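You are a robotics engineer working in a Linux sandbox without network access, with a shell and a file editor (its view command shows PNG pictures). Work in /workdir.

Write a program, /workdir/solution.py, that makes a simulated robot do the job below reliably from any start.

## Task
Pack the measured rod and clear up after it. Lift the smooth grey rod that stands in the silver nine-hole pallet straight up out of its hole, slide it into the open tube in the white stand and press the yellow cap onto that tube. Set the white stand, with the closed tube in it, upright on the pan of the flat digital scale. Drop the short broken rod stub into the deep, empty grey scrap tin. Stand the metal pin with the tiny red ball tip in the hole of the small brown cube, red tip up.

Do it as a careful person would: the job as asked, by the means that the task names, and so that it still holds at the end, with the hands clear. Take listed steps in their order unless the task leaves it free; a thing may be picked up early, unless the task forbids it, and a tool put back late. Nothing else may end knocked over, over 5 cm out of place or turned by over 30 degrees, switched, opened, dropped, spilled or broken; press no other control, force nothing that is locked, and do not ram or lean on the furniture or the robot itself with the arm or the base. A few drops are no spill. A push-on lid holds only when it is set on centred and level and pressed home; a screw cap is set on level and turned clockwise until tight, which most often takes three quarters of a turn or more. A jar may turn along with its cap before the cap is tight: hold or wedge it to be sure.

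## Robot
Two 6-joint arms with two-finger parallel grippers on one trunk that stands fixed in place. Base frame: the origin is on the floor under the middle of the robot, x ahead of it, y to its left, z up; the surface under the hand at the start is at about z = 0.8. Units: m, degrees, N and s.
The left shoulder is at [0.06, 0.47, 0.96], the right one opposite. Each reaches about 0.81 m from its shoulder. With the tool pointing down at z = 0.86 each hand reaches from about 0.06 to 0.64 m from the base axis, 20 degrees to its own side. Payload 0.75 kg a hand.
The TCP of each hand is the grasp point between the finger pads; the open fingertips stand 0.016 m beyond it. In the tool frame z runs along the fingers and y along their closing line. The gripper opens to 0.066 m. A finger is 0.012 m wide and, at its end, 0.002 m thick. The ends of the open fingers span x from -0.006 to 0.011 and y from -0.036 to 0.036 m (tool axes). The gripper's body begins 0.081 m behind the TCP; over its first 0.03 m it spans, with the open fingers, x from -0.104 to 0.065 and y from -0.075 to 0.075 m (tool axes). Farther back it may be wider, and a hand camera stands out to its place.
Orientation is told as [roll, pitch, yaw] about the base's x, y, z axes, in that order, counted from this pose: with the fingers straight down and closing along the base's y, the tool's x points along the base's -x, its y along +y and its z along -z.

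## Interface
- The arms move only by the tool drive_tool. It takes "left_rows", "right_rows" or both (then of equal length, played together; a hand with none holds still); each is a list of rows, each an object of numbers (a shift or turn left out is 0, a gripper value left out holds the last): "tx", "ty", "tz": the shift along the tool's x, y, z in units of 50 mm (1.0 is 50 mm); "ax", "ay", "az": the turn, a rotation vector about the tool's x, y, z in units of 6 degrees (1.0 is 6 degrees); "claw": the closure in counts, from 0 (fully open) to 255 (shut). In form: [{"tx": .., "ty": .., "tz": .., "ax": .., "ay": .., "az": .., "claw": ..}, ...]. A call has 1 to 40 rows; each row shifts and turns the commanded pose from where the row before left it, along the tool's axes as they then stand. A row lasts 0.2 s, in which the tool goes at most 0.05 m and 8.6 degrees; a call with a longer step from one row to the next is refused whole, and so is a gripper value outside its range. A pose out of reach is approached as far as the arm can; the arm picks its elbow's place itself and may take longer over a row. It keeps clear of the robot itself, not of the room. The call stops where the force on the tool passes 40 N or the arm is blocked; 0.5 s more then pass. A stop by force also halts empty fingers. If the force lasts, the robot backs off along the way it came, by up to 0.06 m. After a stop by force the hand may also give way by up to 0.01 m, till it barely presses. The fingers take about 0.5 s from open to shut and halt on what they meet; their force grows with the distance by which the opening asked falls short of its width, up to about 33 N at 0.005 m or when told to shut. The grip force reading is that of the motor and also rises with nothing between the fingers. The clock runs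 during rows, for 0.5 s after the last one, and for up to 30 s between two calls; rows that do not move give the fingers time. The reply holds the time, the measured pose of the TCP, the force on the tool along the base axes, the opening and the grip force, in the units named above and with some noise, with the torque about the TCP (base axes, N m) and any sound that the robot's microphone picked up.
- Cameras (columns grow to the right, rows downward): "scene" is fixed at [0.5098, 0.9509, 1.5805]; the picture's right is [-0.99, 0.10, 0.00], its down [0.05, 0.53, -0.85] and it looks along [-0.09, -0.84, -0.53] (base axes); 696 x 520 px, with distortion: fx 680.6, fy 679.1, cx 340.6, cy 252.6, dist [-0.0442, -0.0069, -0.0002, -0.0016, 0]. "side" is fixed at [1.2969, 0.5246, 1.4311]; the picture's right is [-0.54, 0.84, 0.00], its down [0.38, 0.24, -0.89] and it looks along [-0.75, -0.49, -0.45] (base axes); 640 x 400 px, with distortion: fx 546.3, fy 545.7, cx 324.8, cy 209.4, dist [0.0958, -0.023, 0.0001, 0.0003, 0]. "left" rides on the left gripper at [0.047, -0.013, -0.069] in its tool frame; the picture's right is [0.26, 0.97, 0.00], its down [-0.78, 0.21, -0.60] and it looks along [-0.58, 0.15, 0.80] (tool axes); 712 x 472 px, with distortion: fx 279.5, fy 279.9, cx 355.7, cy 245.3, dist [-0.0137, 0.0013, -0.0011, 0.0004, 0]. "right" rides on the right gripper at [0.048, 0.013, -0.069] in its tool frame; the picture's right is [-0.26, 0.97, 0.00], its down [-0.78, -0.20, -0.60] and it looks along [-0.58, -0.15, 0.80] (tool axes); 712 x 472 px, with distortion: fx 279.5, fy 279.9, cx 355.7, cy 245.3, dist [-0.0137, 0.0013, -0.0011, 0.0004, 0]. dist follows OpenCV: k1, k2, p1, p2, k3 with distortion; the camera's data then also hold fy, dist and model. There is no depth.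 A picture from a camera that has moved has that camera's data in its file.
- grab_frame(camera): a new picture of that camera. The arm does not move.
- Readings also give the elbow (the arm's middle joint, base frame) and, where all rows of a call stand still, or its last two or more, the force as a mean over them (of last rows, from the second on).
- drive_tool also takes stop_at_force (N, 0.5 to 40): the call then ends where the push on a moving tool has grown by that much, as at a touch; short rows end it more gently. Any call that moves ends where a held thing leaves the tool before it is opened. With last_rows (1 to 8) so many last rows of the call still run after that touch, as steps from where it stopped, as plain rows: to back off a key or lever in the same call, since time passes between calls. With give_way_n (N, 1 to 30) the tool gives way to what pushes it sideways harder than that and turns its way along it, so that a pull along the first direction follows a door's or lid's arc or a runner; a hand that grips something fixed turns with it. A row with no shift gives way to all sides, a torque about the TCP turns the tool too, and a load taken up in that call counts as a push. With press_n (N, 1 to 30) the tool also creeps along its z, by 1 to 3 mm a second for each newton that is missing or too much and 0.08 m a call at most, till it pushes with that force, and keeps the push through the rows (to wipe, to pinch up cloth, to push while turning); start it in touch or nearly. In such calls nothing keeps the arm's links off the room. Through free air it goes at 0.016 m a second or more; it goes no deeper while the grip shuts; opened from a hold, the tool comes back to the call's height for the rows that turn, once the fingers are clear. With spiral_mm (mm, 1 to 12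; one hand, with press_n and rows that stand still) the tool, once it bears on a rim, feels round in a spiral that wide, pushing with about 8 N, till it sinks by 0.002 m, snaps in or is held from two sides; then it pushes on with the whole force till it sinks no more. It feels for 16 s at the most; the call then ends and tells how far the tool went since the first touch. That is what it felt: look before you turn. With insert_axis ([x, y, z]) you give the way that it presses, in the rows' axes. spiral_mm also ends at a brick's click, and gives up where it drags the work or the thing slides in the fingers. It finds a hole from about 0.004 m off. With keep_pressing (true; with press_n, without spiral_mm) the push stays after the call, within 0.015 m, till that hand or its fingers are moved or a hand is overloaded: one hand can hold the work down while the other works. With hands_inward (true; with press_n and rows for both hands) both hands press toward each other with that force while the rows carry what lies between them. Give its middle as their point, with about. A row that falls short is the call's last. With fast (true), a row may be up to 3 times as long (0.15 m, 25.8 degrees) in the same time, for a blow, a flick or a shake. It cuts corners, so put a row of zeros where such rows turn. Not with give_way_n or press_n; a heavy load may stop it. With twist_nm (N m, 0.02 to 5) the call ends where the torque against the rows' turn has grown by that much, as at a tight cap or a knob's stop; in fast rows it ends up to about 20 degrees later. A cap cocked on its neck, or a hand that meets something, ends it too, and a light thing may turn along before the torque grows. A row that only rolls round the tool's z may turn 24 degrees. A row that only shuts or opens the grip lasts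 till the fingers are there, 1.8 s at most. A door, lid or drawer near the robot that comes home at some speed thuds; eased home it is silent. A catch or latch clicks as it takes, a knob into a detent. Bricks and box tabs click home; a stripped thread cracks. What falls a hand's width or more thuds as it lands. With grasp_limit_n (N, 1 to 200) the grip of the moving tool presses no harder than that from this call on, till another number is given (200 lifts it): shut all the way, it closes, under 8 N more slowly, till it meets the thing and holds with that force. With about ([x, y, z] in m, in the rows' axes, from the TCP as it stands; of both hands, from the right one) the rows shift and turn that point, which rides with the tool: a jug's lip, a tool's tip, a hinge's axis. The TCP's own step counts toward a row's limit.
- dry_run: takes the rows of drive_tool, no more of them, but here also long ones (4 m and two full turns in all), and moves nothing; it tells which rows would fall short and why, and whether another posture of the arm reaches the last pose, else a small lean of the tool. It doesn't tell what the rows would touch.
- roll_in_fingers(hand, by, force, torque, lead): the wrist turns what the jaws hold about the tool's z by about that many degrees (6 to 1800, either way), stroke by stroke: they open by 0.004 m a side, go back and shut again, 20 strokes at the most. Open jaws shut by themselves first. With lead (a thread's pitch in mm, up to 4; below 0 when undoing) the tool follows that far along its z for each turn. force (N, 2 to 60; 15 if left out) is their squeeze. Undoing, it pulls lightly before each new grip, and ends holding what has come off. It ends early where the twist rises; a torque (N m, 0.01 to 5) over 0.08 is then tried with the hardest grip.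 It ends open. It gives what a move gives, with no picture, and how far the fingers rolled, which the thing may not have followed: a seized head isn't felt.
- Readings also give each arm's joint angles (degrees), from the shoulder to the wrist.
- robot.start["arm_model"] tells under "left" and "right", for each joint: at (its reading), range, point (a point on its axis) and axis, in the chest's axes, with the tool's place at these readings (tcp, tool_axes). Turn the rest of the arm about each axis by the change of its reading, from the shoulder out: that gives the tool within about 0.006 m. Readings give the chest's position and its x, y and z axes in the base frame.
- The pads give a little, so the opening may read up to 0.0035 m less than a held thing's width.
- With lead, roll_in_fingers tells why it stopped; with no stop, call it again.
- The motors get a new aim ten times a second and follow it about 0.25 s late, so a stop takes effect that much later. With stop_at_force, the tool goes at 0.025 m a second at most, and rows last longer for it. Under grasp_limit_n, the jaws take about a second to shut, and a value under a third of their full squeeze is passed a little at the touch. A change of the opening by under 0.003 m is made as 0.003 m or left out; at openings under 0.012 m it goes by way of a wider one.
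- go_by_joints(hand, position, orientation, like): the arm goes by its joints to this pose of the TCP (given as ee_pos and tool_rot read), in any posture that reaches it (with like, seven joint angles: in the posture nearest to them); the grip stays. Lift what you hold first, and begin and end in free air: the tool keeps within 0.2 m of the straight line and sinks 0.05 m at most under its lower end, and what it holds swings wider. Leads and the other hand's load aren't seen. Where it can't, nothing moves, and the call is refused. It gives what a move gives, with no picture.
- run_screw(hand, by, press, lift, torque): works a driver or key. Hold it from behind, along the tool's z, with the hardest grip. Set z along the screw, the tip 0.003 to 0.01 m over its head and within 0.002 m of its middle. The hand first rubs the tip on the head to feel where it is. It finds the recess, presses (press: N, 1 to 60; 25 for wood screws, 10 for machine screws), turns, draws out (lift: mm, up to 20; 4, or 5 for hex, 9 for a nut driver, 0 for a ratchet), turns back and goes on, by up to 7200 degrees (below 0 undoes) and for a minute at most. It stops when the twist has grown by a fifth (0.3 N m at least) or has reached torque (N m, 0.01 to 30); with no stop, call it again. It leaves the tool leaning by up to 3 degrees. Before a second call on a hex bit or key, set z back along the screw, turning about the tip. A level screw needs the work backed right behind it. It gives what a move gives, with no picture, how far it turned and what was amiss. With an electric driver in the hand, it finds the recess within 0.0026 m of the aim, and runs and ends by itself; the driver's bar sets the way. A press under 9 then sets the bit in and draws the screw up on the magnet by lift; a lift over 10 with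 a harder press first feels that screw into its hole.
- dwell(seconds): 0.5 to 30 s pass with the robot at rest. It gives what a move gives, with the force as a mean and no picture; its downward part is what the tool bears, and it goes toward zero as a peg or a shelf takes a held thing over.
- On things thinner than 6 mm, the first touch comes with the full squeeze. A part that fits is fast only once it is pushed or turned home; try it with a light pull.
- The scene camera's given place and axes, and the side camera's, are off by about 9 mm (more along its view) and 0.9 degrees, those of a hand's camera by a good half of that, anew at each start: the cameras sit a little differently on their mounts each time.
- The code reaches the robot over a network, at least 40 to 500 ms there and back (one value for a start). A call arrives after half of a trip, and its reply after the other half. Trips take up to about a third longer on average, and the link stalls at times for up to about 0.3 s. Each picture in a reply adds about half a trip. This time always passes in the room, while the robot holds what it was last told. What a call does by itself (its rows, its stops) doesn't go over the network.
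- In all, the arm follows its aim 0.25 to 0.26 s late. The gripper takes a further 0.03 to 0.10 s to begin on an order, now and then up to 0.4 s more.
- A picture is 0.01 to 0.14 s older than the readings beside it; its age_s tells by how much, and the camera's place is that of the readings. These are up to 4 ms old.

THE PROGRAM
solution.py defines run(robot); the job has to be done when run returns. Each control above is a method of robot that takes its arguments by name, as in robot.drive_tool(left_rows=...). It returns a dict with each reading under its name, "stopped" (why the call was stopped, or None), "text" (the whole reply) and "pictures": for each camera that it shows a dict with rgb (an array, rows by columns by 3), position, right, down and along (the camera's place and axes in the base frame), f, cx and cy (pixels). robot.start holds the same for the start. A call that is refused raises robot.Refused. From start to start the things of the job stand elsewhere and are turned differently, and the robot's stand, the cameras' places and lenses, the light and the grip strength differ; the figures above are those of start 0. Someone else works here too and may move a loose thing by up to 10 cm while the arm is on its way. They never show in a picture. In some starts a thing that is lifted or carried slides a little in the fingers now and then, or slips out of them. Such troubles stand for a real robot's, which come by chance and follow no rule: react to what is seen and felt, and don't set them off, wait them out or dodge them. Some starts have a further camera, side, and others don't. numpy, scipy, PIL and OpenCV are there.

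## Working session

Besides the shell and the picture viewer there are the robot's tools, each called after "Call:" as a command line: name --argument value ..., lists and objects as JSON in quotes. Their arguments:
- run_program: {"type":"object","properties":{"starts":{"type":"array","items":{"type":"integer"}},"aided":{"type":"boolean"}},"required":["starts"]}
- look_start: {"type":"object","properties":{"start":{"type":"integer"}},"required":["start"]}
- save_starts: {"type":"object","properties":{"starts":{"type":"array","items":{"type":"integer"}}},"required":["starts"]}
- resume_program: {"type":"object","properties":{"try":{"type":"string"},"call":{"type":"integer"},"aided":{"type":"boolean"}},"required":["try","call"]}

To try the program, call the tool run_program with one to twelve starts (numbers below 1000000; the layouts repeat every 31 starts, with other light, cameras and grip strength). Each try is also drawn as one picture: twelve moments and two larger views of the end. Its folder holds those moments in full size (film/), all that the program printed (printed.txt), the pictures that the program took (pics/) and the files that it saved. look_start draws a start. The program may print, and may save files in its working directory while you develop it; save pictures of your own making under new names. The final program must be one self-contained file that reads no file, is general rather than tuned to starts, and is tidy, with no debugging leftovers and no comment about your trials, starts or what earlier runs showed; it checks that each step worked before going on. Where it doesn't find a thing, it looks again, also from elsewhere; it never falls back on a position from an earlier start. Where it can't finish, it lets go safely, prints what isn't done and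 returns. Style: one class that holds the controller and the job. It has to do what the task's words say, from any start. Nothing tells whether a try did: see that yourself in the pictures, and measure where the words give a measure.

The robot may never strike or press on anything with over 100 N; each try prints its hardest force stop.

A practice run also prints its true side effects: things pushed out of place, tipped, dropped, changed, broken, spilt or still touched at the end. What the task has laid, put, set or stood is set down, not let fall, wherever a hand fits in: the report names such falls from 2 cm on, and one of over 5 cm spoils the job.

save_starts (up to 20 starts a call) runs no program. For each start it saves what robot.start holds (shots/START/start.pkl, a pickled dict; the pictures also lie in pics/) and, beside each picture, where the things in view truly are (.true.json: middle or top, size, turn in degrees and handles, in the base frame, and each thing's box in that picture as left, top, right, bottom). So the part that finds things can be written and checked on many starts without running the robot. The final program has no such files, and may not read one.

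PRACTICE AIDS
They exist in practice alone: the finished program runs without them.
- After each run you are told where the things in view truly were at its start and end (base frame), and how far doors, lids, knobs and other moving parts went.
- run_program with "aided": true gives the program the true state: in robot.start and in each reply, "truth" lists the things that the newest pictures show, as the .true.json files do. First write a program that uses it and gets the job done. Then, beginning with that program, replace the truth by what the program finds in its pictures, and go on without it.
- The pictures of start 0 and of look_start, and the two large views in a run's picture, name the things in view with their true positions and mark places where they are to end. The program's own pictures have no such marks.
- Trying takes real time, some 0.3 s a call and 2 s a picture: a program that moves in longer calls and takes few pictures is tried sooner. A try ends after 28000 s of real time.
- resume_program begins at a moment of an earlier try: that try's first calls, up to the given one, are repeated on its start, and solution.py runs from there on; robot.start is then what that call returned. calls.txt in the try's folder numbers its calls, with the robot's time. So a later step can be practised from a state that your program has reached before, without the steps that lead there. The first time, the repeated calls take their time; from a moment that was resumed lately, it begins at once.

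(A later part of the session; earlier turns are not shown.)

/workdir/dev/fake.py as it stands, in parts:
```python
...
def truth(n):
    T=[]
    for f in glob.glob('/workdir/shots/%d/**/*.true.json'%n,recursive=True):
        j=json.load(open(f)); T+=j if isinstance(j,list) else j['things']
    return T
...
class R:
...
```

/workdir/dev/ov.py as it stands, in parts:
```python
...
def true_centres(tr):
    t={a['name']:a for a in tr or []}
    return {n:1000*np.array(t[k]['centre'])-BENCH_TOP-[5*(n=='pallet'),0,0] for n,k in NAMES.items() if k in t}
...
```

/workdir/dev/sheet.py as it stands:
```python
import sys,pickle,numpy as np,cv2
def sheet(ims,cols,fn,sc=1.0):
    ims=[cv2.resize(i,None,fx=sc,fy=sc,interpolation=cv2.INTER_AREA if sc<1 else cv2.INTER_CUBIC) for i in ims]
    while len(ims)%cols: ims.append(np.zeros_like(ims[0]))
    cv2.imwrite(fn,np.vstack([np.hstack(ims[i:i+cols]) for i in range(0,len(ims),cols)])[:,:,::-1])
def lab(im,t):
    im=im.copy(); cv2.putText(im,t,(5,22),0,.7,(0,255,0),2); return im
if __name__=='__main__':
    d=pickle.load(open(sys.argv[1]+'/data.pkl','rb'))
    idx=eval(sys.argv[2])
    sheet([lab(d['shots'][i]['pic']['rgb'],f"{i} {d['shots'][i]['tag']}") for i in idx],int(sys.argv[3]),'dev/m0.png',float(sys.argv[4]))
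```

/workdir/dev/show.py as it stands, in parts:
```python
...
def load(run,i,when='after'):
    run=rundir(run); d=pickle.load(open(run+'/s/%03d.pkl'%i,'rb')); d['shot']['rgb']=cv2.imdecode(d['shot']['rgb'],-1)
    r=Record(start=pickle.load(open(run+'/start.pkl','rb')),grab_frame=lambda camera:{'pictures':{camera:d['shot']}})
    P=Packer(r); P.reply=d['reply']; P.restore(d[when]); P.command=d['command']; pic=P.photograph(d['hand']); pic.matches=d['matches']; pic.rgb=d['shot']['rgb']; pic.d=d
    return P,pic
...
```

```bash
cd /workdir; cat src/50_move.py
```

```text
    # ------------------------------------------------------------ moving

    def joints(self, hand):
        return backward(self.links[hand], read_pose(self.reply, hand))

    def gap(self, hand):
        return 1000 * self.reply[hand + "_finger_gap"]

    def joints_for(self, hand, pose):
        """The readings at which a hand truly has a pose."""
        arm = self.nodes[hand + " arm"]
        as_read = invert(self.nodes[hand + " base"].pose @ arm.pose) @ pose @ invert(self.nodes[hand].pose)
        return backward(self.links[hand], as_read, least_bend=14 * DEG) - arm.offsets

    def aim_at(self, hand, pose):
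        """Note a new command, and how it winds up the joints."""
        change = backward(self.links[hand], pose) - backward(self.links[hand], self.command[hand])
        self.windup[hand] = np.clip(self.windup[hand] + change, -STICK, STICK)
        self.command[hand] = pose

    def drive(self, hand, aims, gap=None, **options):
        """Command a hand through poses, as the robot reads them; gap also sets the fingers."""
        poses = [self.command[hand]]
        for aim in aims:
            origin = poses[-1]
            step = to_step(invert(origin) @ aim)
            count = 1 + int(max(length(step[:3]) / 48, length(step[3:]) / (8.3 * DEG)))
            poses += [origin @ from_step(step * (index + 1) / count) for index in range(count)]
        poses = poses[1:] + poses[-1:]
        for first in range(0, len(poses), 40):
            rows = []
            for pose in poses[first:first + 40]:
                row = to_step(invert(self.command[hand]) @ pose) / np.repeat([50, 6 * DEG], 3)
                rows.append(dict(zip(("tx", "ty", "tz", "ax", "ay", "az"), row.tolist())))
                self.aim_at(hand, pose)
            if gap is not None:
                rows[0]["claw"] = round(255 * (1 - min(gap, OPEN) / OPEN))
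            began = self.reply["t"]
            self.reply = self.robot.drive_tool(**{hand + "_rows": rows}, **options)
            self.windup[hand] *= np.exp(-np.clip(self.reply["t"] - began - 0.2 * (len(rows) - 2), 0.5, 3) / CREEP)
            self.assume(hand, self.joints(hand))
            if self.reply["stopped"]:
                self.command[hand], self.windup[hand] = read_pose(self.reply, hand), SAG.copy()
                return False
        return True

    def follow(self, hand, path, gap=None, afresh=False):
        """Drive through joint readings, leading each joint by what its friction holds back."""
        last, windup = self.joints(hand), self.windup[hand]
        lead = -SAG if afresh else backward(self.links[hand], self.command[hand]) - last - windup
        aims = []
        for joints in path:
            eagerness = np.minimum(np.abs(joints - last) / NOTICE, 1)
            windup = windup + (np.sign(joints - last) * STICK - windup) * eagerness
            aims.append(forward(self.links[hand], joints + lead + windup)[0])
            last = joints
        return self.drive(hand, aims, gap)

    def line(self, hand, start, end, stride):
        """Joint readings along the straight way between two poses."""
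        step = to_step(invert(start) @ end)
        count = int(np.ceil(max(length(step[:3]) / stride, length(step[3:]) / (5 * DEG)) - 1e-6))
        return [self.joints_for(hand, start @ from_step(step * (index + 1) / count)) for index in range(count)]

    def glide(self, hand, goal, gap=None, stride=12):
        return self.follow(hand, self.line(hand, self.pose(hand), goal, stride), gap)

    def miss(self, hand, goal, point):
        """The way from a point of the hand to where the pose goal would put it."""
        return carry(goal, point) - carry(self.pose(hand), point)

    def steer(self, hand, goal, point=PAD, within=1.2):
        """Correct the hand until the readings show it at a pose nearby."""
        for _ in range(8):
            step = to_step(invert(self.pose(hand)) @ goal)
            if length(self.miss(hand, goal, point) * [1, 1, 0.5]) < within and length(step[3:]) < 1.2 * DEG:
                return True
            if not self.glide(hand, self.pose(hand) @ from_step(step * (1 if length(step[:3]) > 4 else 0.8))):
                break
        return False

    def slide(self, hand, goal, way, stride, point=PAD, give=8.0):
        """Move a point of the hand along a line to its goal, a stride at a time.

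        Ends there, or where the command has gone on by give while the hand stays. Gives the distance left.
        """
        left = least = self.miss(hand, goal, point) @ way
        owed = 0.0
        while left > 0.5 and owed < give:
            pose, ahead = self.pose(hand), np.clip(left, 1, stride)
            aside = to_step(invert(pose) @ shift(*-left * way) @ goal)
            moved = self.glide(hand, shift(*ahead * way) @ pose @ from_step(0.75 * aside), stride=4)
            left = self.miss(hand, goal, point) @ way
            least, owed = (left, 0.0) if left < least - 0.5 * ahead else (least, owed + ahead)
            if not moved:
                break
        return left

    def rise(self, hand, height, stride=8):
        return self.slide(hand, shift(z=height) @ self.pose(hand), UP, stride, give=25) < 2

    def relax(self, hand):
        """Take the push off whatever the hand bears on."""
        self.drive(hand, [forward(self.links[hand], self.joints(hand) - SAG)[0]])
        self.windup[hand] = np.zeros(6)

    def travel(self, hand, goal, gap=None):
        """Go to a pose by way of a height at which the hand and its load pass over everything."""
        bulk = np.vstack([body.points for body in fingers(OPEN) + PALM] + [self.skin(self.riders(hand), hand)])

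        def raised(pose):
            return shift(z=max(0, CRUISE - carry(pose, bulk)[:, 2].min())) @ pose

        start = self.pose(hand)
        first, last = self.joints_for(hand, raised(start)), self.joints_for(hand, raised(goal))
        count = 1 + int(max(np.abs(last - first).max() / (6 * DEG), length((goal - start)[:3, 3]) / 35))
        arm = self.nodes[hand + " arm"]
        base = self.pose(hand + " base") @ arm.pose
        across = [self.joints_for(hand, raised(base @ forward(self.links[hand], joints + arm.offsets)[0]))
                  for joints in np.linspace(first, last, count + 1)]
        path = self.line(hand, start, raised(start), 30) + across + across[-1:] + self.line(hand, raised(goal), goal, 22)
        return self.follow(hand, path, gap, afresh=True)

    def park(self, hand):
        side = np.sign(self.links[hand][0, 1])
        rest = shift(290, 430 * side, 270) @ pointing(0, 0)
        if length((rest - self.pose(hand))[:3, 3]) > 40:
            self.travel(hand, rest)

    def go(self, hand, goal, gap=None):
        """Travel to a pose, with the other hand out of the way."""
        self.park(HANDS[1 - HANDS.index(hand)])
        return self.travel(hand, goal, gap)

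    # ------------------------------------------------------------ choosing poses

    def skin(self, names, origin=None):
        """Points on the surfaces of things."""
        return np.vstack([np.zeros((0, 3))] + [carry(self.pose(name, origin), SHAPES[name].skin) for name in names])

    def crowding(self, pose, gap, obstacles):
        """A cost that grows as a hand comes near the bench, the walls or points of other things."""
        near = carry(invert(pose), obstacles)
        near = near[(np.abs(near[:, :2]) < [130, 100]).all(1) & (near[:, 2] < 40)]
        cost = 0.0
        for bodies, margin in ((fingers(gap), 3), (PALM, 6)):
            corners = carry(pose, np.vstack([body.points for body in bodies]))
            room = min([outside(body.planes, near).min(initial=99) for body in bodies]
                       + [2 * corners[:, 2].min(), 590 - np.abs(corners[:, 1]).max(), corners[:, 0].min() - 175])
            cost += 4 * np.exp((margin - room) / (1.5 * margin)) if room > margin else np.inf
        return cost

    def viewpoints(self, hand, point, distance):
        """Poses, with their costs, from which a hand's camera sees a point clear of the fingers."""
        mount = self.pose(hand + " camera", hand)
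        back = shift(*-carry(mount, distance * SIGHT_LINE))
        obstacles = self.skin(set(self.known()) - set(self.riders(hand)))
        views = []
        for heading in np.arange(-180, 180, 30) * DEG:
            for lean in np.array([-25, 0, 20, 40]) * DEG:
                pose = shift(*point) @ pointing(heading, lean) @ back
                cost = strain(self.joints_for(hand, pose)) + 2 * lean ** 2
                if cost < 5:
                    cost += self.crowding(shift(z=-25) @ pose, OPEN + 30, obstacles)
                if cost < 5:
                    views.append((cost, pose))
        return sorted(views, key=lambda view: view[0])

    # ------------------------------------------------------------ searching

    def look_at(self, hands, point, distance):
        """A list with one picture of a point, by the hand that gets there most easily; empty if none does."""
        views = [(cost, hand, pose) for hand in hands for cost, pose in self.viewpoints(hand, point, distance)[:1]]
        if not views:
            return []
        _, hand, pose = min(views, key=lambda view: view[0])
        self.go(hand, pose, OPEN)
        return [self.look(hand)]

    def watch(self, hand, point):
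        """Bring a hand's camera as near to a point as it comes from its own side."""
        reach = point - self.links[hand][0]
        facing = shift(*point) @ pointing(np.arctan2(reach[1], reach[0]), 28 * DEG)
        obstacles = self.skin(self.known())
        for distance in range(220, 520, 20):
            pose = facing @ shift(*-carry(self.pose(hand + " camera", hand), distance * UP))
            if strain(self.joints_for(hand, pose)) + self.crowding(shift(z=-20) @ pose, OPEN + 20, obstacles) < 4:
                return self.travel(hand, pose, OPEN)
        return False

    def novelty(self, hand, pose, name):
        """How much a picture of a thing from a pose would tell about the arm."""
        arm = self.nodes[hand + " arm"]
        present, arm.joints = arm.joints, self.joints_for(hand, pose)
        steps = self.relative(hand + " camera", name)[1] / spread(0.4, 0.6, 0.2, 0.1)[:, None]
        arm.joints = present
        return np.linalg.slogdet(np.eye(6) + steps @ self.covariance @ steps.T)[1]

    def calibrate(self, hand, names, distances):
        """Look at things from the postures that tell most about the arm's and the camera's errors."""
        pictures = []
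        for distance in distances:
            views = [(self.novelty(hand, pose, name) - 0.5 * cost, pose) for name in names if self.nodes[name].known
                     for cost, pose in self.viewpoints(hand, carry(self.pose(name), UP * SHAPES[name].top), distance)]
            if views:
                self.go(hand, max(views, key=lambda view: view[0])[1], OPEN)
                pictures.append(self.look(hand))
        return pictures

    def survey(self):
        """Find the pallet, calibrate the right arm on it, find the other things and calibrate the left arm."""
        pictures = []
        for point in SURVEY:
            pictures += self.look_at(["right"], point, 340)
            if not self.nodes["pallet"].known and self.find(pictures[-1:], "pallet"):
                pictures += self.calibrate("right", ["pallet"], (260, 260, 240))
        for name in SHAPES:
            if not self.nodes[name].known:
                self.find(pictures, name)
        self.calibrate("right", ["pallet", "stand", "cube"], (190, 190, 170))
        self.look_at(["left"], self.pose("scale")[:3, 3], 330)
        self.calibrate("left", ["scale", "tin"], (280, 240, 200))
```

```bash
cd /workdir; cat src/60_job.py src/90_run.py; cat dev/wrap.py dev/ed.py dev/fake.py
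```

```text
    # ------------------------------------------------------------ handling

    def plan(self, name, grips, goals, opening, hands=HANDS):
        """Choose the hand and the grip (a pose in the thing's axes) that best take a thing to one of its goals.

        Grips and goals come with a cost each.
        """
        start = self.pose(name)
        others = self.skin(set(self.known()) - {name, *self.riders(name)})
        picks = [(cost + clumsiness(self.joints_for(hand, start @ grip)), hand, grip) for hand in hands for cost, grip in grips]
        best, choice = np.inf, None
        for cost, hand, grip in sorted(picks, key=lambda pick: pick[0]):
            if cost >= best:
                break
            cost += self.crowding(shift(z=6 * (tilt(start) > 1)) @ start @ grip, opening, others)
            if cost < best:
                cost += self.best_goal(hand, grip, goals, opening, others)[0]
            if cost < best:
                best, choice = cost, (hand, grip)
        return choice

    def best_goal(self, hand, grip, goals, opening, others):
        ranked = [(cost + clumsiness(self.joints_for(hand, goal @ grip)), goal) for cost, goal in goals]
        best = np.inf, None
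        for cost, goal in sorted(ranked, key=lambda entry: entry[0]):
            if cost >= best[0]:
                break
            best = min(best, (cost + self.crowding(goal @ grip, opening, others), goal), key=lambda entry: entry[0])
        return best

    def centre_in_hand(self, hand, name):
        """The shut fingers have drawn a thing's axis into the plane between them."""
        self.attach(name, hand)
        self.loosen(name, np.array([0.5, 3, 0.5, 3 * DEG, 0.7 * DEG, 3 * DEG]), self.pose(hand))
        view = self.nodes[name].pose
        points = np.array([[0, 0, 0], UP * SHAPES[name].top] + [[50, 0, 0]] * (SHAPES[name].period > 0))
        slopes = np.c_[np.tile(view[1, :3], (len(points), 1)), np.cross(points, view[1, :3])] / 0.3
        self.correct(hand, name, Record(view=view, weight=slopes.T @ slopes, pull=slopes.T @ carry(view, points)[:, 1] / -0.3))

    def pick(self, hand, name, grip, opening, lift):
        above = max(30, self.skin([name])[:, 2].max() + 30 - (self.pose(name) @ grip)[2, 3])
        self.go(hand, shift(z=above) @ self.pose(name) @ grip, opening)
        self.loosen(name, spread(1.5, 0.2, 0.1, 1))
        self.look(hand)
        self.steer(hand, shift(z=above - 12) @ self.pose(name) @ grip, within=3)
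        self.glide(hand, shift(z=7) @ self.pose(name) @ grip)
        self.loosen(name, spread(1, 0.2, 0.1, 1))
        self.look(hand)
        if tilt(self.pose(name)) > 1:
            self.slide(hand, shift(z=-4) @ self.pose(name) @ grip, -UP, 2, give=4)
            self.relax(hand)
        else:
            self.slide(hand, self.pose(name) @ grip, -UP, 4)
            self.steer(hand, self.pose(name) @ grip)
        self.drive(hand, [], 0)
        self.centre_in_hand(hand, name)
        self.look(hand)
        self.rise(hand, lift)

    def check_load(self, hand, name, target):
        self.loosen(name, np.array([1.0, 0.1, 1.0, 0.1 * DEG, 1.5 * DEG, 0.1 * DEG]), self.pose(hand))
        self.loosen(target, spread(1, 0.1, 0.1, 1))
        return self.look(hand)

    def bring(self, hand, name, target, goals, opening):
        others = self.skin(set(self.known()) - set(self.riders(hand)))
        seat = invert(self.pose(target)) @ self.best_goal(hand, self.pose(hand, name), goals, opening, others)[1]
        return lambda above: shift(z=above) @ self.pose(target) @ seat @ self.pose(hand, name)

    def round_grips(self, height, leans, liked):
        return [(((lean - liked) / 15) ** 2, shift(z=height) @ pointing(heading * DEG, lean * DEG) @ shift(*-PAD))
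                for heading in range(0, 360, 15) for lean in leans]

    def lying_grips(self, name, along, leans, liked):
        """Grips with the very tips of the fingers on a round thing that lies; leans are as when it stands."""
        up = self.pose(name)[2, :3]
        under = shift(z=along) @ turn(z=np.arctan2(-up[1], -up[0])) @ shift(x=SHAPES[name].width / 2 - 1)
        return [(((lean - liked) / 15) ** 2, under @ pointing(0, lean * DEG) @ shift(*-TOE)) for lean in leans]

    def round_goals(self, target, height):
        return [(0, self.pose(target) @ shift(z=height) @ turn(z=yaw * DEG)) for yaw in range(0, 360, 15)]

    def enter(self, hand, name, target, aim, tip, lead, over, stay):
        """Bring the foot of the held thing just past the rim of its target."""
        outward = unit((self.pose(target)[:3, 3] - self.links[hand][0]) * [1, 1, 0])

        def at(out, up, tipped):
            foot = carry(aim(0), self.foot(name))
            return shift(*foot + out * outward + up * UP) @ turn(*np.cross(UP, outward) * tipped * DEG) @ shift(*-foot) @ aim(0)

        self.steer(hand, at(0, 22, tip), self.foot(name), 2)
        self.check_load(hand, name, target)
        self.slide(hand, at(-lead / 2, 11, tip), -UP, 5, self.foot(name))
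        self.slide(hand, at(-lead, 7, tip), -UP, 2, self.foot(name))
        self.check_load(hand, name, target)
        self.slide(hand, at(-lead, -0.5, tip), -UP, 1.3, self.foot(name), give=3)
        self.glide(hand, at(over, -1.5, tip), stride=1)
        self.glide(hand, at(over, -3, tip / 2), stride=1)
        self.glide(hand, at((over + stay) / 2, -4, 0), stride=1)
        return self.slide(hand, at(stay, -5, 0), -UP, 1.5, self.foot(name), give=4) < 2

    def foot(self, name):
        return self.nodes[name].pose[:3, 3]

    def pack_rod(self):
        goals = self.round_goals("tube", 21)
        hand, grip = self.plan("rod", self.round_grips(88, range(15, 55, 5), 35), goals, 36, ["right"])
        self.pick(hand, "rod", grip, 36, 26)
        aim = self.bring(hand, "rod", "tube", goals, 30)
        depth = TUBE_TOP - 21
        self.go(hand, aim(depth + 30))
        if self.enter(hand, "rod", "tube", lambda above: aim(depth + above), 0, 0, 0, 0):
            self.slide(hand, aim(0), -UP, 10, self.foot("rod"), 15)
        self.relax(hand)
        self.drive(hand, [], 34)
        self.put("rod", "tube", shift(z=TUBE_FLOOR), spread(1, 1, 1, 1))
        self.glide(hand, shift(z=35) @ self.pose(hand))
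        self.loosen("stand", spread(1.5, 0.2, 0.1, 1))
        self.loosen("tube", spread(0.5, 0.2, 0.5, 1))
        self.look(hand)

    def cap_tube(self):
        goals = self.round_goals("tube", TUBE_TOP)
        hand, grip = self.plan("cap", self.round_grips(19, range(5, 50, 5), 25), goals, 50, ["right"])
        self.pick(hand, "cap", grip, 50, 5)
        aim = self.bring(hand, "cap", "tube", goals, 44)
        self.go(hand, aim(45))
        for trial in range(8):
            if self.enter(hand, "cap", "tube", aim, -12, 2.5, 4, 0) and trial >= self.TRIALS:
                break
            self.relax(hand)
            self.rise(hand, 12, 6)
        self.check_load(hand, "cap", "tube")
        self.slide(hand, aim(-14), -UP, 3, self.foot("cap"), give=30)
        self.relax(hand)
        self.check_load(hand, "cap", "tube")
        self.attach("cap", "tube")
        self.drive(hand, [], 50)
        self.glide(hand, shift(z=35) @ self.pose(hand))
        self.loosen("stand", spread(1.5, 0.2, 0.1, 1))
        self.loosen("tube", spread(0.5, 0.2, 0.5, 1))
        self.loosen("cap", spread(0.5, 2, 1, 1))
        self.look(hand)

    def weigh_stand(self):
        grips = [(((lean - 35) / 20) ** 2 + ((back - 15) / 15) ** 2,
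                  turn(z=end) @ shift(-back, 0, 27) @ pointing(0, lean * DEG) @ shift(*-PAD))
                 for end in (0, np.pi) for lean in (35, 45, 50) for back in (15, 25)]
        goals = [((x * x + y * y) / 20 ** 2 + 2 * np.sin(2 * yaw * DEG) ** 2,
                  self.pose("scale") @ shift(18 + x, y, SCALE_TOP) @ turn(z=yaw * DEG))
                 for x in (-20, -10, 0) for y in (-20, -10, 0, 10, 20) for yaw in range(0, 360, 15)]
        hand, grip = self.plan("stand", grips, goals, 60, ["right"])
        self.pick(hand, "stand", grip, 60, 20)
        aim = self.bring(hand, "stand", "scale", goals, 60)
        self.go(hand, aim(35))
        self.check_load(hand, "stand", "scale")
        self.steer(hand, aim(14), within=3)
        self.slide(hand, aim(-5), -UP, 4, self.foot("stand"), give=5)
        self.relax(hand)
        self.look(hand)
        self.attach("stand", "scale")
        self.drive(hand, [], OPEN)
        self.glide(hand, shift(z=60) @ self.pose(hand) @ shift(z=-40))
        self.loosen("stand", spread(1.5, 1, 1, 1))
        self.look(hand)

    def scrap_stub(self):
        goals = self.round_goals("tin", 40)
        hand, grip = self.plan("stub", self.round_grips(20, (0, 10, 20, 30), 5), goals, 32)
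        self.pick(hand, "stub", grip, 36, 5)
        aim = self.bring(hand, "stub", "tin", goals, 24)
        self.go(hand, aim(60))
        self.check_load(hand, "stub", "tin")
        self.steer(hand, aim(40), within=3)
        self.glide(hand, aim(0))
        self.look(hand)
        self.drive(hand, [], 24)
        self.forget("stub")
        self.glide(hand, shift(z=60) @ self.pose(hand))
        self.look(hand)

    def stand_pin(self):
        goals = self.round_goals("cube", CUBE_FLOOR + 2)
        hand, grip = self.plan("pin", self.lying_grips("pin", 46, range(35, 75, 5), 45), goals, 26, ["right"])
        self.pick(hand, "pin", grip, 26, 8)
        aim = self.bring(hand, "pin", "cube", goals, 30)
        depth = CUBE_TOP - CUBE_FLOOR - 2
        self.go(hand, aim(depth + 30))
        for trial in range(8):
            if self.enter(hand, "pin", "cube", lambda above: aim(depth + above), 14, 2, 2, 1.5) and trial >= self.TRIALS:
                break
            self.check_load(hand, "pin", "cube")
            self.relax(hand)
            self.rise(hand, 12, 6)
        self.check_load(hand, "pin", "cube")
        self.slide(hand, aim(0), -UP, 5, self.foot("pin"))
        self.relax(hand)
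        self.drive(hand, [], 34)
        self.put("pin", "cube", shift(z=CUBE_FLOOR), spread(0.5, 1, 1, 1))
        self.glide(hand, self.pose(hand) @ shift(z=-50))
        self.loosen("cube", spread(1.5, 0.2, 0.1, 1))
        self.look(hand)

    def work(self):
        self.survey()
        self.pack_rod()
        self.cap_tube()
        self.weigh_stand()
        self.scrap_stub()
        self.stand_pin()
        for hand in HANDS:
            self.park(hand)


def run(robot):
    Packer(robot).work()
"dev wrapper: logs calls and saves snapshots"
import sys,time,pickle,os,traceback,shutil
sys.path[:0]=['/workdir','/workdir/dev']
from ov import *
np.set_printoptions(precision=1,suppress=True,linewidth=220)
F=lambda v:'['+' '.join('%.1f'%x for x in v)+']'
U6=np.array([1,1,1,DEG,DEG,DEG])
class Dev(Packer):
    def __init__(s,robot):
        s.f=open('log.txt','w'); s.n=0; s.np=0; s.depth=0; s.calls=[]; os.makedirs('s',exist_ok=True); shutil.copy('/workdir/job.py','job_used.py')
        class Proxy:
            start=robot.start; Refused=robot.Refused
            def __getattr__(p,k):
                def f(**a):
                    r=getattr(robot,k)(**a); s.n+=1
                    if k=='grab_frame': s.shot=r
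                    else:
                        s.calls.append((s.n,k,a,r))
                        if r.get('stopped'): s.say('STOPPED',r['stopped'],loud=True)
                        for key in r:
                            if not key.startswith(('left','right','chest','stop')) and key not in('t','stopped','text','pictures','truth'): s.say('NOTE',key,r[key],loud=True)
                    return r
                return f
        super().__init__(Proxy())
        pickle.dump({k:v for k,v in robot.start.items()},open('start.pkl','wb'))
    def say(s,*a,loud=False):
        print('%3d'%s.n+' '*s.depth,*a,file=s.f,flush=True)
    def drive(s,hand,aims,gap=None,**o):
        ok=super().drive(hand,aims,gap,**o); P=s.pose(hand); x=''
        if getattr(s,'goal',None) and s.goal[0]==hand: x='miss '+F(Packer.miss(s,*s.goal)@turn(z=s.joints(hand)[0])[:3,:3])+' rot '+F(to_step(invert(P)@s.goal[1])[3:]/DEG)
        s.say('.',hand[0],len(aims),F(P[:3,3]),'lag',F((s.command[hand]-read_pose(s.reply,hand))[:3,3]),'gap %.1f'%s.gap(hand),'Fz %.0f'%s.reply[hand+'_force'][2],x,o or '')
        return ok
    def photograph(s,hand):
        p=super().photograph(hand); s.np+=1; p.no=s.np; s.pic=p; shot=s.shot['pictures'][hand]
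        s.rec=dict(shot={**shot,'rgb':cv2.imencode('.png',shot['rgb'])[1]},hand=hand,reply=s.reply,before=s.snapshot(),truth=s.shot.get('truth'),call=s.n,command=dict(s.command))
        s.dump(); return p
    def dump(s):
        s.rec['after']=s.snapshot(); s.rec['matches']={n:f.match for n,f in getattr(s.pic,'fits',{}).items()}
        pickle.dump(s.rec,open('s/%03d.pkl'%s.np,'wb'))
    def look(s,hand,*a,**k):
        p=super().look(hand,*a,**k); s.dump()
        s.say('PIC',p.no,hand[0],' '.join('%s %.2f%s'%(n,f.match,'!%.0f'%f.surprise if f.surprise>12 else '') for n,f in p.fits.items()),' '.join('| %s in hand %s ax %s'%(n,F(s.nodes[n].pose[:3,3]),F([np.arctan2(-s.nodes[n].pose[0,2],-s.nodes[n].pose[2,2])/DEG,s.nodes[n].pose[1,2]/DEG])) for n in s.riders(hand)[:1]))
        return p
    def state(s):
        s.say('STATE',' '.join('%s%s'%(n,F(centre(s,n))) for n in s.known()))
def traced(name):
    def f(s,*a,**k):
        s.say('>',name,*[x for x in a if isinstance(x,(str,int,float))]); s.depth+=1; old=getattr(s,'goal',None); t=time.process_time()
        if name in('steer','slide'): i=2 if name=='steer' else 4; s.goal=(a[0],a[1],a[i] if len(a)>i else k.get('point',PAD))
        try: r=getattr(Packer,name)(s,*a,**k)
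        finally: s.depth-=1; s.goal=old
        if isinstance(r,(bool,np.bool_,float,str)) or r is None and name not in('calibrate','park'): s.say('<',name,'%.1f'%r if isinstance(r,float) else r,'cpu %.1f'%(time.process_time()-t) if time.process_time()-t>1.5 else '')
        if name in('pick','enter','relax'): s.say('JOINTS',name,a[1:2],np.round(s.joints(a[0])/DEG).astype(int))
        if s.depth==0: s.state()
        return r
    return f
QUIET='aim_at foot rise marks_in_sight best_goal round_grips round_goals attach centre_in_hand bring check_load forget drive follow line glide nudge miss joints gap joints_for add_node chain relative pose known riders put loosen assume correct snapshot restore blockers observe photograph look bench_map support guesses options skin crowding viewpoints novelty travel park work go look_at'.split()
for name,v in list(vars(Packer).items()):
    if callable(v) and name[0]!='_' and name not in QUIET and name not in vars(Dev) and not isinstance(v,staticmethod): setattr(Dev,name,traced(name))
def main(robot,body=lambda P:P.work()):
    P=Dev(robot)
    try: body(P)
    except Exception: traceback.print_exc(file=P.f); print(traceback.format_exc()[-150:])
    finally:
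        P.say('END t',P.reply['t'],'cpu %.0f'%time.process_time()); pickle.dump(dict(calls=P.calls,final=P.snapshot()),open('calls.pkl','wb'))
def sub(f,a,b):
    import glob
    f=glob.glob('/workdir/src/%s*'%f)[0] if isinstance(f,int) else f
    s=open(f).read(); assert s.count(a)==1,(f,a,s.count(a)); open(f,'w').write(s.replace(a,b))
def method(name,text,after=None):
    "replace (or add after another) a def in src"
    import glob,re
    for f in sorted(glob.glob('/workdir/src/*.py')):
        s=open(f).read(); m=re.search(r'^( *)def %s\(.*?\n(?=\n+(?:\1|)[^ \n]|\n*\Z)'%(after or name),s,re.S|re.M)
        if m:
            text=text.strip('\n')+'\n' if text else ''
            gap='\n' if m.group(1) else '\n\n'
            new=s[:m.end()]+gap+text+s[m.end():] if after else s[:m.start()]+text+s[m.end()+(0 if text else len(gap)):]
            open(f,'w').write(new); return
    raise KeyError(after or name)
"smoke test with an ideal arm; the model comes from saved truth and every look succeeds: fake.py start"
import sys,os,pickle,json,glob; sys.path[:0]=['/workdir','/workdir/dev']
os.makedirs('/tmp/fake',exist_ok=True); os.chdir('/tmp/fake')
import wrap; from wrap import *
def truth(n):
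    T=[]
    for f in glob.glob('/workdir/shots/%d/**/*.true.json'%n,recursive=True):
        j=json.load(open(f)); T+=j if isinstance(j,list) else j['things']
    return T
def fill(P,n):
    c=true_centres(truth(n)); s=spread(.2,.2,.1,.1); t=c.get('tube',c.get('stand'))
    for k,o in dict(pallet=(-73,-168),scale=(20,150),stand=(0,0),cube=(-180,-50),cap=(-130,20),tin=(-150,250),stub=(-120,90)).items(): P.put(k,None,shift(*(c[k][:2] if k in c else t[:2]+o)),s)
    P.put('tube','stand',np.eye(4),s); P.put('rod','pallet',shift(42,42,44),s); P.put('pin',None,shift(t[0]-95,t[1]-131-44,69)@turn(x=-np.pi/2),s)
class R:
    Refused=KeyError
    def __init__(s,n):
        s.start=pickle.load(open('/workdir/shots/%d/start.pkl'%n,'rb')); s.p={h:read_pose(s.start,h) for h in HANDS}; s.r={k:v for k,v in s.start.items() if k not in('pictures','arm_model')}
        s.L={h:read_links(s.start,h) for h in HANDS}; s.q={h:backward(s.L[h],s.p[h])+SAG for h in HANDS}
    def drive_tool(s,**k):
        for h in HANDS:
            for r in k.get(h+'_rows',[]):
                s.p[h]=s.p[h]@from_step(np.array([r.get(a,0) for a in('tx','ty','tz','ax','ay','az')])*np.repeat([50,6*DEG],3))
                c=backward(s.L[h],s.p[h])+SAG; s.q[h]=np.clip(s.q[h],c-STICK,c+STICK)
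                if 'claw' in r: s.r[h+'_finger_gap']=.066*(1-r['claw']/255)
            p=forward(s.L[h],s.q[h])[0]
            s.r={**s.r,h+'_ee_pos':(p[:3,3]+BENCH_TOP)/1e3,h+'_tool_rot':Rotation.from_matrix((p@turn(y=np.pi))[:3,:3]).as_euler('xyz',degrees=True)}
        return s.r
if __name__=='__main__':
    n=int(sys.argv[1]); Dev.survey=lambda s:fill(s,n)
    Dev.look=lambda s,hand,*a,**k:Record(hand=hand,seen=set(s.known()),missed=set(),fits={k:Record(match=1,shown=1,surprise=0) for k in s.known()})
    import solution; solution.run(R(n))
```

```bash
cd /workdir; cat dev/ov.py; cat dev/lg dev/show.py dev/tr.py; cat dev/build.sh; ls dev runs; python3 - <<'E'
import pickle
s=pickle.load(open('shots/0/start.pkl','rb'))
m=s['arm_model']['right']
for k in m: print(k,m[k])
E
```

```text
import sys; sys.path[:0]=['/workdir','/workdir/dev']
import job; from job import *
def overlay(P,pic,rgb,z=1,names=None):
    im=cv2.resize(rgb,None,fx=z,fy=z,interpolation=cv2.INTER_CUBIC if z>1 else cv2.INTER_AREA) if z!=1 else rgb.copy()
    for n in (P.known() if names is None else names):
        v=P.pose(n,pic.hand+' camera'); m=outline(SHAPES[n],v,4/pic.focal[0]); X=carry(v,m[:,:3])
        if not len(X): continue
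        k=in_sight(pic,X,P.blockers(pic,n,invert(P.pose(pic.hand+' camera')))); q=getattr(pic,'matches',{}).get(n)
        col=(0,128,255) if q is None else (0,255,0) if q>=MATCH else (255,0,0)
        for u in (project(pic,X[k])+.5)*z-.5: cv2.circle(im,tuple(np.round(u).astype(int)),0 if z<2 else 1,col,-1)
    return im
NAMES=dict(pallet='aluminium rod pallet',stand='tube stand',tube='packing tube',cube='master pin stand',cap='tube cap',scale='flat digital scale',rod='carbide rod blank',stub='broken rod stub',tin='carbide scrap tin',pin='ruby tipped master pin')
MID=dict(pallet=33,stand=20,tube=50,cube=20,cap=14,scale=9,rod=50,stub=15,tin=38,pin=44)
def true_centres(tr):
    t={a['name']:a for a in tr or []}
    return {n:1000*np.array(t[k]['centre'])-BENCH_TOP-[5*(n=='pallet'),0,0] for n,k in NAMES.items() if k in t}
def centre(P,n): return carry(P.pose(n),[0,0,MID[n]])
#!/bin/bash
# lg 10_22 from to [grep -v pattern]
d=$(printf "/workdir/runs/%03d_start%s" ${1%_*} ${1#*_})
awk -v a=$2 -v b=$3 '$1>=a && $1<=b' $d/log.txt | grep -v "STATE\|< rise\|< steer\|None${4:+\\|$4}" | sed 's/^ *//; s/  */ /g' | cut -c1-${W:-200}
"show.py run 'pic list' cols scale [crop x0,y0,x1,y1] [raw]"
from ov import *
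import pickle,glob
from sheet import sheet,lab
def rundir(r):
    a,b=r.split('_'); return '/workdir/runs/%03d_start%s'%(int(a),b)
def load(run,i,when='after'):
    run=rundir(run); d=pickle.load(open(run+'/s/%03d.pkl'%i,'rb')); d['shot']['rgb']=cv2.imdecode(d['shot']['rgb'],-1)
    r=Record(start=pickle.load(open(run+'/start.pkl','rb')),grab_frame=lambda camera:{'pictures':{camera:d['shot']}})
    P=Packer(r); P.reply=d['reply']; P.restore(d[when]); P.command=d['command']; pic=P.photograph(d['hand']); pic.matches=d['matches']; pic.rgb=d['shot']['rgb']; pic.d=d
    return P,pic
if __name__=='__main__':
    import os; os.system('rm -f /workdir/dev/m0.png')
    ims=[]; z=float(sys.argv[3]); crop=eval(sys.argv[4]) if len(sys.argv)>4 else None
    for spec in sys.argv[1].split():
        run,idx=spec.split(':'); idx=eval(idx)
        for i in ([idx] if isinstance(idx,int) else idx):
            P,pic=load(run,i); im=overlay(P,pic,pic.rgb,z,[] if len(sys.argv)>5 else None)
            if crop: im=im[int(crop[1]*z):int(crop[3]*z),int(crop[0]*z):int(crop[2]*z)]
            ims.append(lab(im,'%s:%d'%(run,i)))
    sheet(ims,int(sys.argv[2]),'/workdir/dev/m0.png')
"truth over time: tr.py run from to names"
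from show import *
d=rundir(sys.argv[1]); a,b=int(sys.argv[2]),int(sys.argv[3]); last=None
for n,k,x,r in pickle.load(open(d+'/calls.pkl','rb'))['calls']:
    if a<=n<=b:
        t={x['name']:x for x in r.get('truth') or []}
        s=' | '.join('%s %s t%s'%(m,np.round(1000*np.array(t[NAMES[m]]['centre'])-BENCH_TOP).astype(int),t[NAMES[m]].get('tilt')) for m in sys.argv[4:] if NAMES[m] in t)
        if s!=last: print(n,s,'F',np.round(r['right_force']).astype(int),'gap %.1f'%(1000*r['right_finger_gap']))
        last=s
#!/bin/sh
cd /workdir && cat src/*.py > job.py && python3 -c "import job"
dev:
__pycache__
acc.py
ba.py
build.sh
ed.py
err.py
fake.py
fit1.py
fit1.txt
fitplay.py
fric.py
fric2.py
fric3.py
fric4.py
hand.py
inhand.py
jl.py
kin.py
l2.py
land.py
layouts.py
lg
m0.png
m1.png
ov.py
pal.py
sheet.py
show.py
sw.py
sw2.py
sw3.py
sw4.py
t1.py
t2.py
tq.py
tr.py
vis.py
vis_gamma.py
wrap.py
z.py

runs:
003_start0
004_start15
004_start2
004_start22
004_start5
005_start1
005_start3
006_start1
007_start22
008_start1
009_start0
009_start13
009_start27
009_start7
010_start0
010_start13
010_start22
011_start0
011_start31
012_start0
012_start22
013_start0
013_start13
013_start22
014_start0
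014_start13
014_start22
015_start22
015_start27
015_start7
at [50.04, 6.45, 0.0, 81.52, 0.13, 92.56, 49.85]
range [[-175.0, 175.0], [-104.0, 70.0], [0.0, 0.0], [2.0, 178.0], [-175.0, 175.0], [-105.0, 126.0], [-175.0, 175.0]]
point [[0.06, -0.47, -0.0481], [0.06, -0.47, 0.0], [0.06, -0.47, 0.0], [0.1197, -0.3988, 0.2914], [0.2481, -0.2456, 0.2985], [0.3122, -0.169, 0.302], [0.3114, -0.1696, 0.1973]]
axis [[0.0, 0.0, 1.0], [-0.7664, 0.6423, 0.0], [0.0, 0.0, 0.0], [-0.7664, 0.6423, 0.0], [0.6419, 0.766, 0.0353], [-0.7665, 0.6423, 0.0022], [-0.0077, -0.0057, -1.0]]
slides [False, False, False, False, False, False, False]
tcp [0.3108, -0.1701, 0.1023]
tool_axes [[-1.0, -0.0026, 0.0069], [-0.0026, 1.0, -0.0057], [-0.0069, -0.0057, -1.0]]
```

```bash
cd /workdir/dev; export OMP_NUM_THREADS=1; cat > lay.py <<'E'
from fake import *
for n in range(31):
    c=true_centres(truth(n)); r=R(n)
    def d(k,h): return np.hypot(*(c[k][:2]-r.L[h][0][:2])) if k in c else np.nan
    print(n,' '.join('%s %s R%.0f L%.0f'%(k,np.round(c[k][:2]) if k in c else None,d(k,'right'),d(k,'left')) for k in('stub','tin','cube')),'tube R%.0f'%d('tube','right'),'scale R%.0f L%.0f'%(d('scale','right'),d('scale','left')), 'pin R%.0f'%d('pin','right'))
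print(r.L)
E
python3 lay.py
```

```text
0 stub [432.  -9.] R592 L606 tin [396. 154.] R709 L461 cube [ 370. -144.] R450 L688 tube R618 scale R733 L657 pin R465
1 stub [399. -80.] R517 L646 tin [386.   9.] R579 L565 cube [ 370. -296.] R355 L826 tube R539 scale R632 L762 pin R406
2 stub [353. -13.] R543 L565 tin [490. 124.] R733 L552 cube [ 351. -250.] R365 L776 tube R543 scale R646 L715 pin R401
3 stub [373. 102.] R652 L483 tin [426. 214.] R776 L447 cube [ 320. -130.] R428 L654 tube R588 scale R709 L610 pin R432
4 stub [ 372. -110.] R476 L659 tin [451. 112.] R701 L530 cube [ 350. -250.] R364 L776 tube R542 scale R645 L715 pin R401
5 stub [389. -80.] R510 L641 tin [371.  29.] R588 L540 cube [ 370. -238.] R387 L773 tube R565 scale R668 L720 pin R423
6 stub [434. -85.] R537 L669 tin [467.  27.] R642 L601 cube [ 370. -322.] R343 L850 tube R528 scale Rnan Lnan pin R400
7 stub [509. -59.] R609 L694 tin [427. 215.] R777 L447 cube [ 420. -141.] R488 L709 tube R660 scale R770 L694 pin R510
8 stub [418. -15.] R579 L603 tin [500. 135.] R748 L553 cube [ 370. -238.] R387 L773 tube R566 scale R669 L720 pin R423
9 stub [383. 140.] R690 L462 tin [379. 220.] R760 L405 cube [ 370. -131.] R459 L676 tube R626 scale R742 L649 pin R471
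10 stub [405. -46.] R547 L621 tin [392.  99.] R659 L498 cube [ 370. -233.] R390 L769 tube R568 scale R672 L717 pin R425
11 stub [460. -63.] R571 L666 tin [461. 222.] R800 L471 cube [ 370. -151.] R445 L694 tube R613 scale R728 L661 pin R461
12 stub [351.  -3.] R550 L555 tin [435. 101.] R683 L526 cube [ 362. -250.] R373 L781 tube R552 scale R654 L723 pin R412
13 stub [391. -99.] R497 L658 tin [383. -24.] R551 L590 cube None Rnan Lnan tube R534 scale Rnan Lnan pin R403
14 stub [428. -21.] R580 L614 tin [391.  81.] R643 L511 cube [ 370. -260.] R374 L793 tube R555 scale R654 L735 pin R415
15 stub [359.  65.] R613 L503 tin [337. 149.] R678 L424 cube [ 320. -201.] R374 L720 tube R543 scale R657 L658 pin R393
16 stub [400. -20.] R564 L596 tin [396.  90.] R653 L507 cube None Rnan Lnan tube R552 scale Rnan Lnan pin R414
17 stub [383. -69.] R515 L628 tin [340.  81.] R618 L479 cube [ 320. -250.] R341 L765 tube R516 scale R623 L694 pin R372
18 stub [399. -25.] R559 L600 tin [393. 129.] R685 L477 cube [ 370. -207.] R407 L745 tube R581 scale R689 L698 pin R435
19 stub [344. -98.] R468 L635 tin [335.  22.] R564 L526 cube None Rnan Lnan tube R494 scale Rnan Lnan pin R358
20 stub [422. -42.] R560 L627 tin [385.  89.] R646 L501 cube [ 370. -222.] R397 L758 tube R573 scale R679 L709 pin R429
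21 stub [389.  -3.] R571 L576 tin [477.  81.] R691 L570 cube [ 370. -287.] R360 L818 tube R542 scale R638 L755 pin R408
22 stub [372.  -7.] R558 L570 tin [338. 123.] R655 L445 cube [ 320. -184.] R386 L704 tube R553 scale R669 L646 pin R402
23 stub [481. -91.] R567 L702 tin [470.  93.] R697 L557 cube [ 420. -268.] R413 L821 tube R596 scale R689 L777 pin R461
24 stub [423.  43.] R629 L560 tin [386. 127.] R680 L473 cube [ 370. -153.] R443 L696 tube R612 scale R726 L663 pin R460
25 stub [348. 113.] R650 L459 tin [348. 243.] R769 L367 cube [ 320. -125.] R432 L649 tube R591 scale R713 L606 pin R435
26 stub [422.  42.] R627 L560 tin [489. 102.] R715 L565 cube [ 420. -264.] R415 L817 tube R598 scale R692 L774 pin R462
27 stub [ 330. -171.] R403 L696 tin [393.   2.] R578 L574 cube [ 320. -361.] R282 L871 tube R468 scale Rnan Lnan pin R346
28 stub [423. -92.] R524 L669 tin [375.   3.] R568 L563 cube [ 370. -338.] R337 L865 tube R523 scale Rnan Lnan pin R398
29 stub [330. -84.] R471 L616 tin [327.  73.] R605 L478 cube [ 320. -202.] R373 L721 tube R543 scale R656 L659 pin R393
30 stub [356.  19.] R572 L540 tin [338. 138.] R669 L433 cube [ 369. -200.] R410 L738 tube R584 scale R693 L693 pin R438
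{'right': array([[  59.9, -470. ,  160. ],
       [   0. ,    0. ,    0. ],
       [  59.6,    0. ,  300. ],
       [   0. ,    0. ,  300. ],
       [   0. ,    0. ,    0. ],
       [   0. ,    0. ,    0. ],
       [   0. ,    0. ,  199.8]]), 'left': array([[ 59.9, 470. , 160. ],
       [  0. ,   0. ,   0. ],
       [ 59.5,   0. , 300. ],
       [  0. ,   0. , 300. ],
       [  0. ,   0. ,   0. ],
       [  0. ,   0. ,   0. ],
       [  0. ,   0. , 199.7]])}
```

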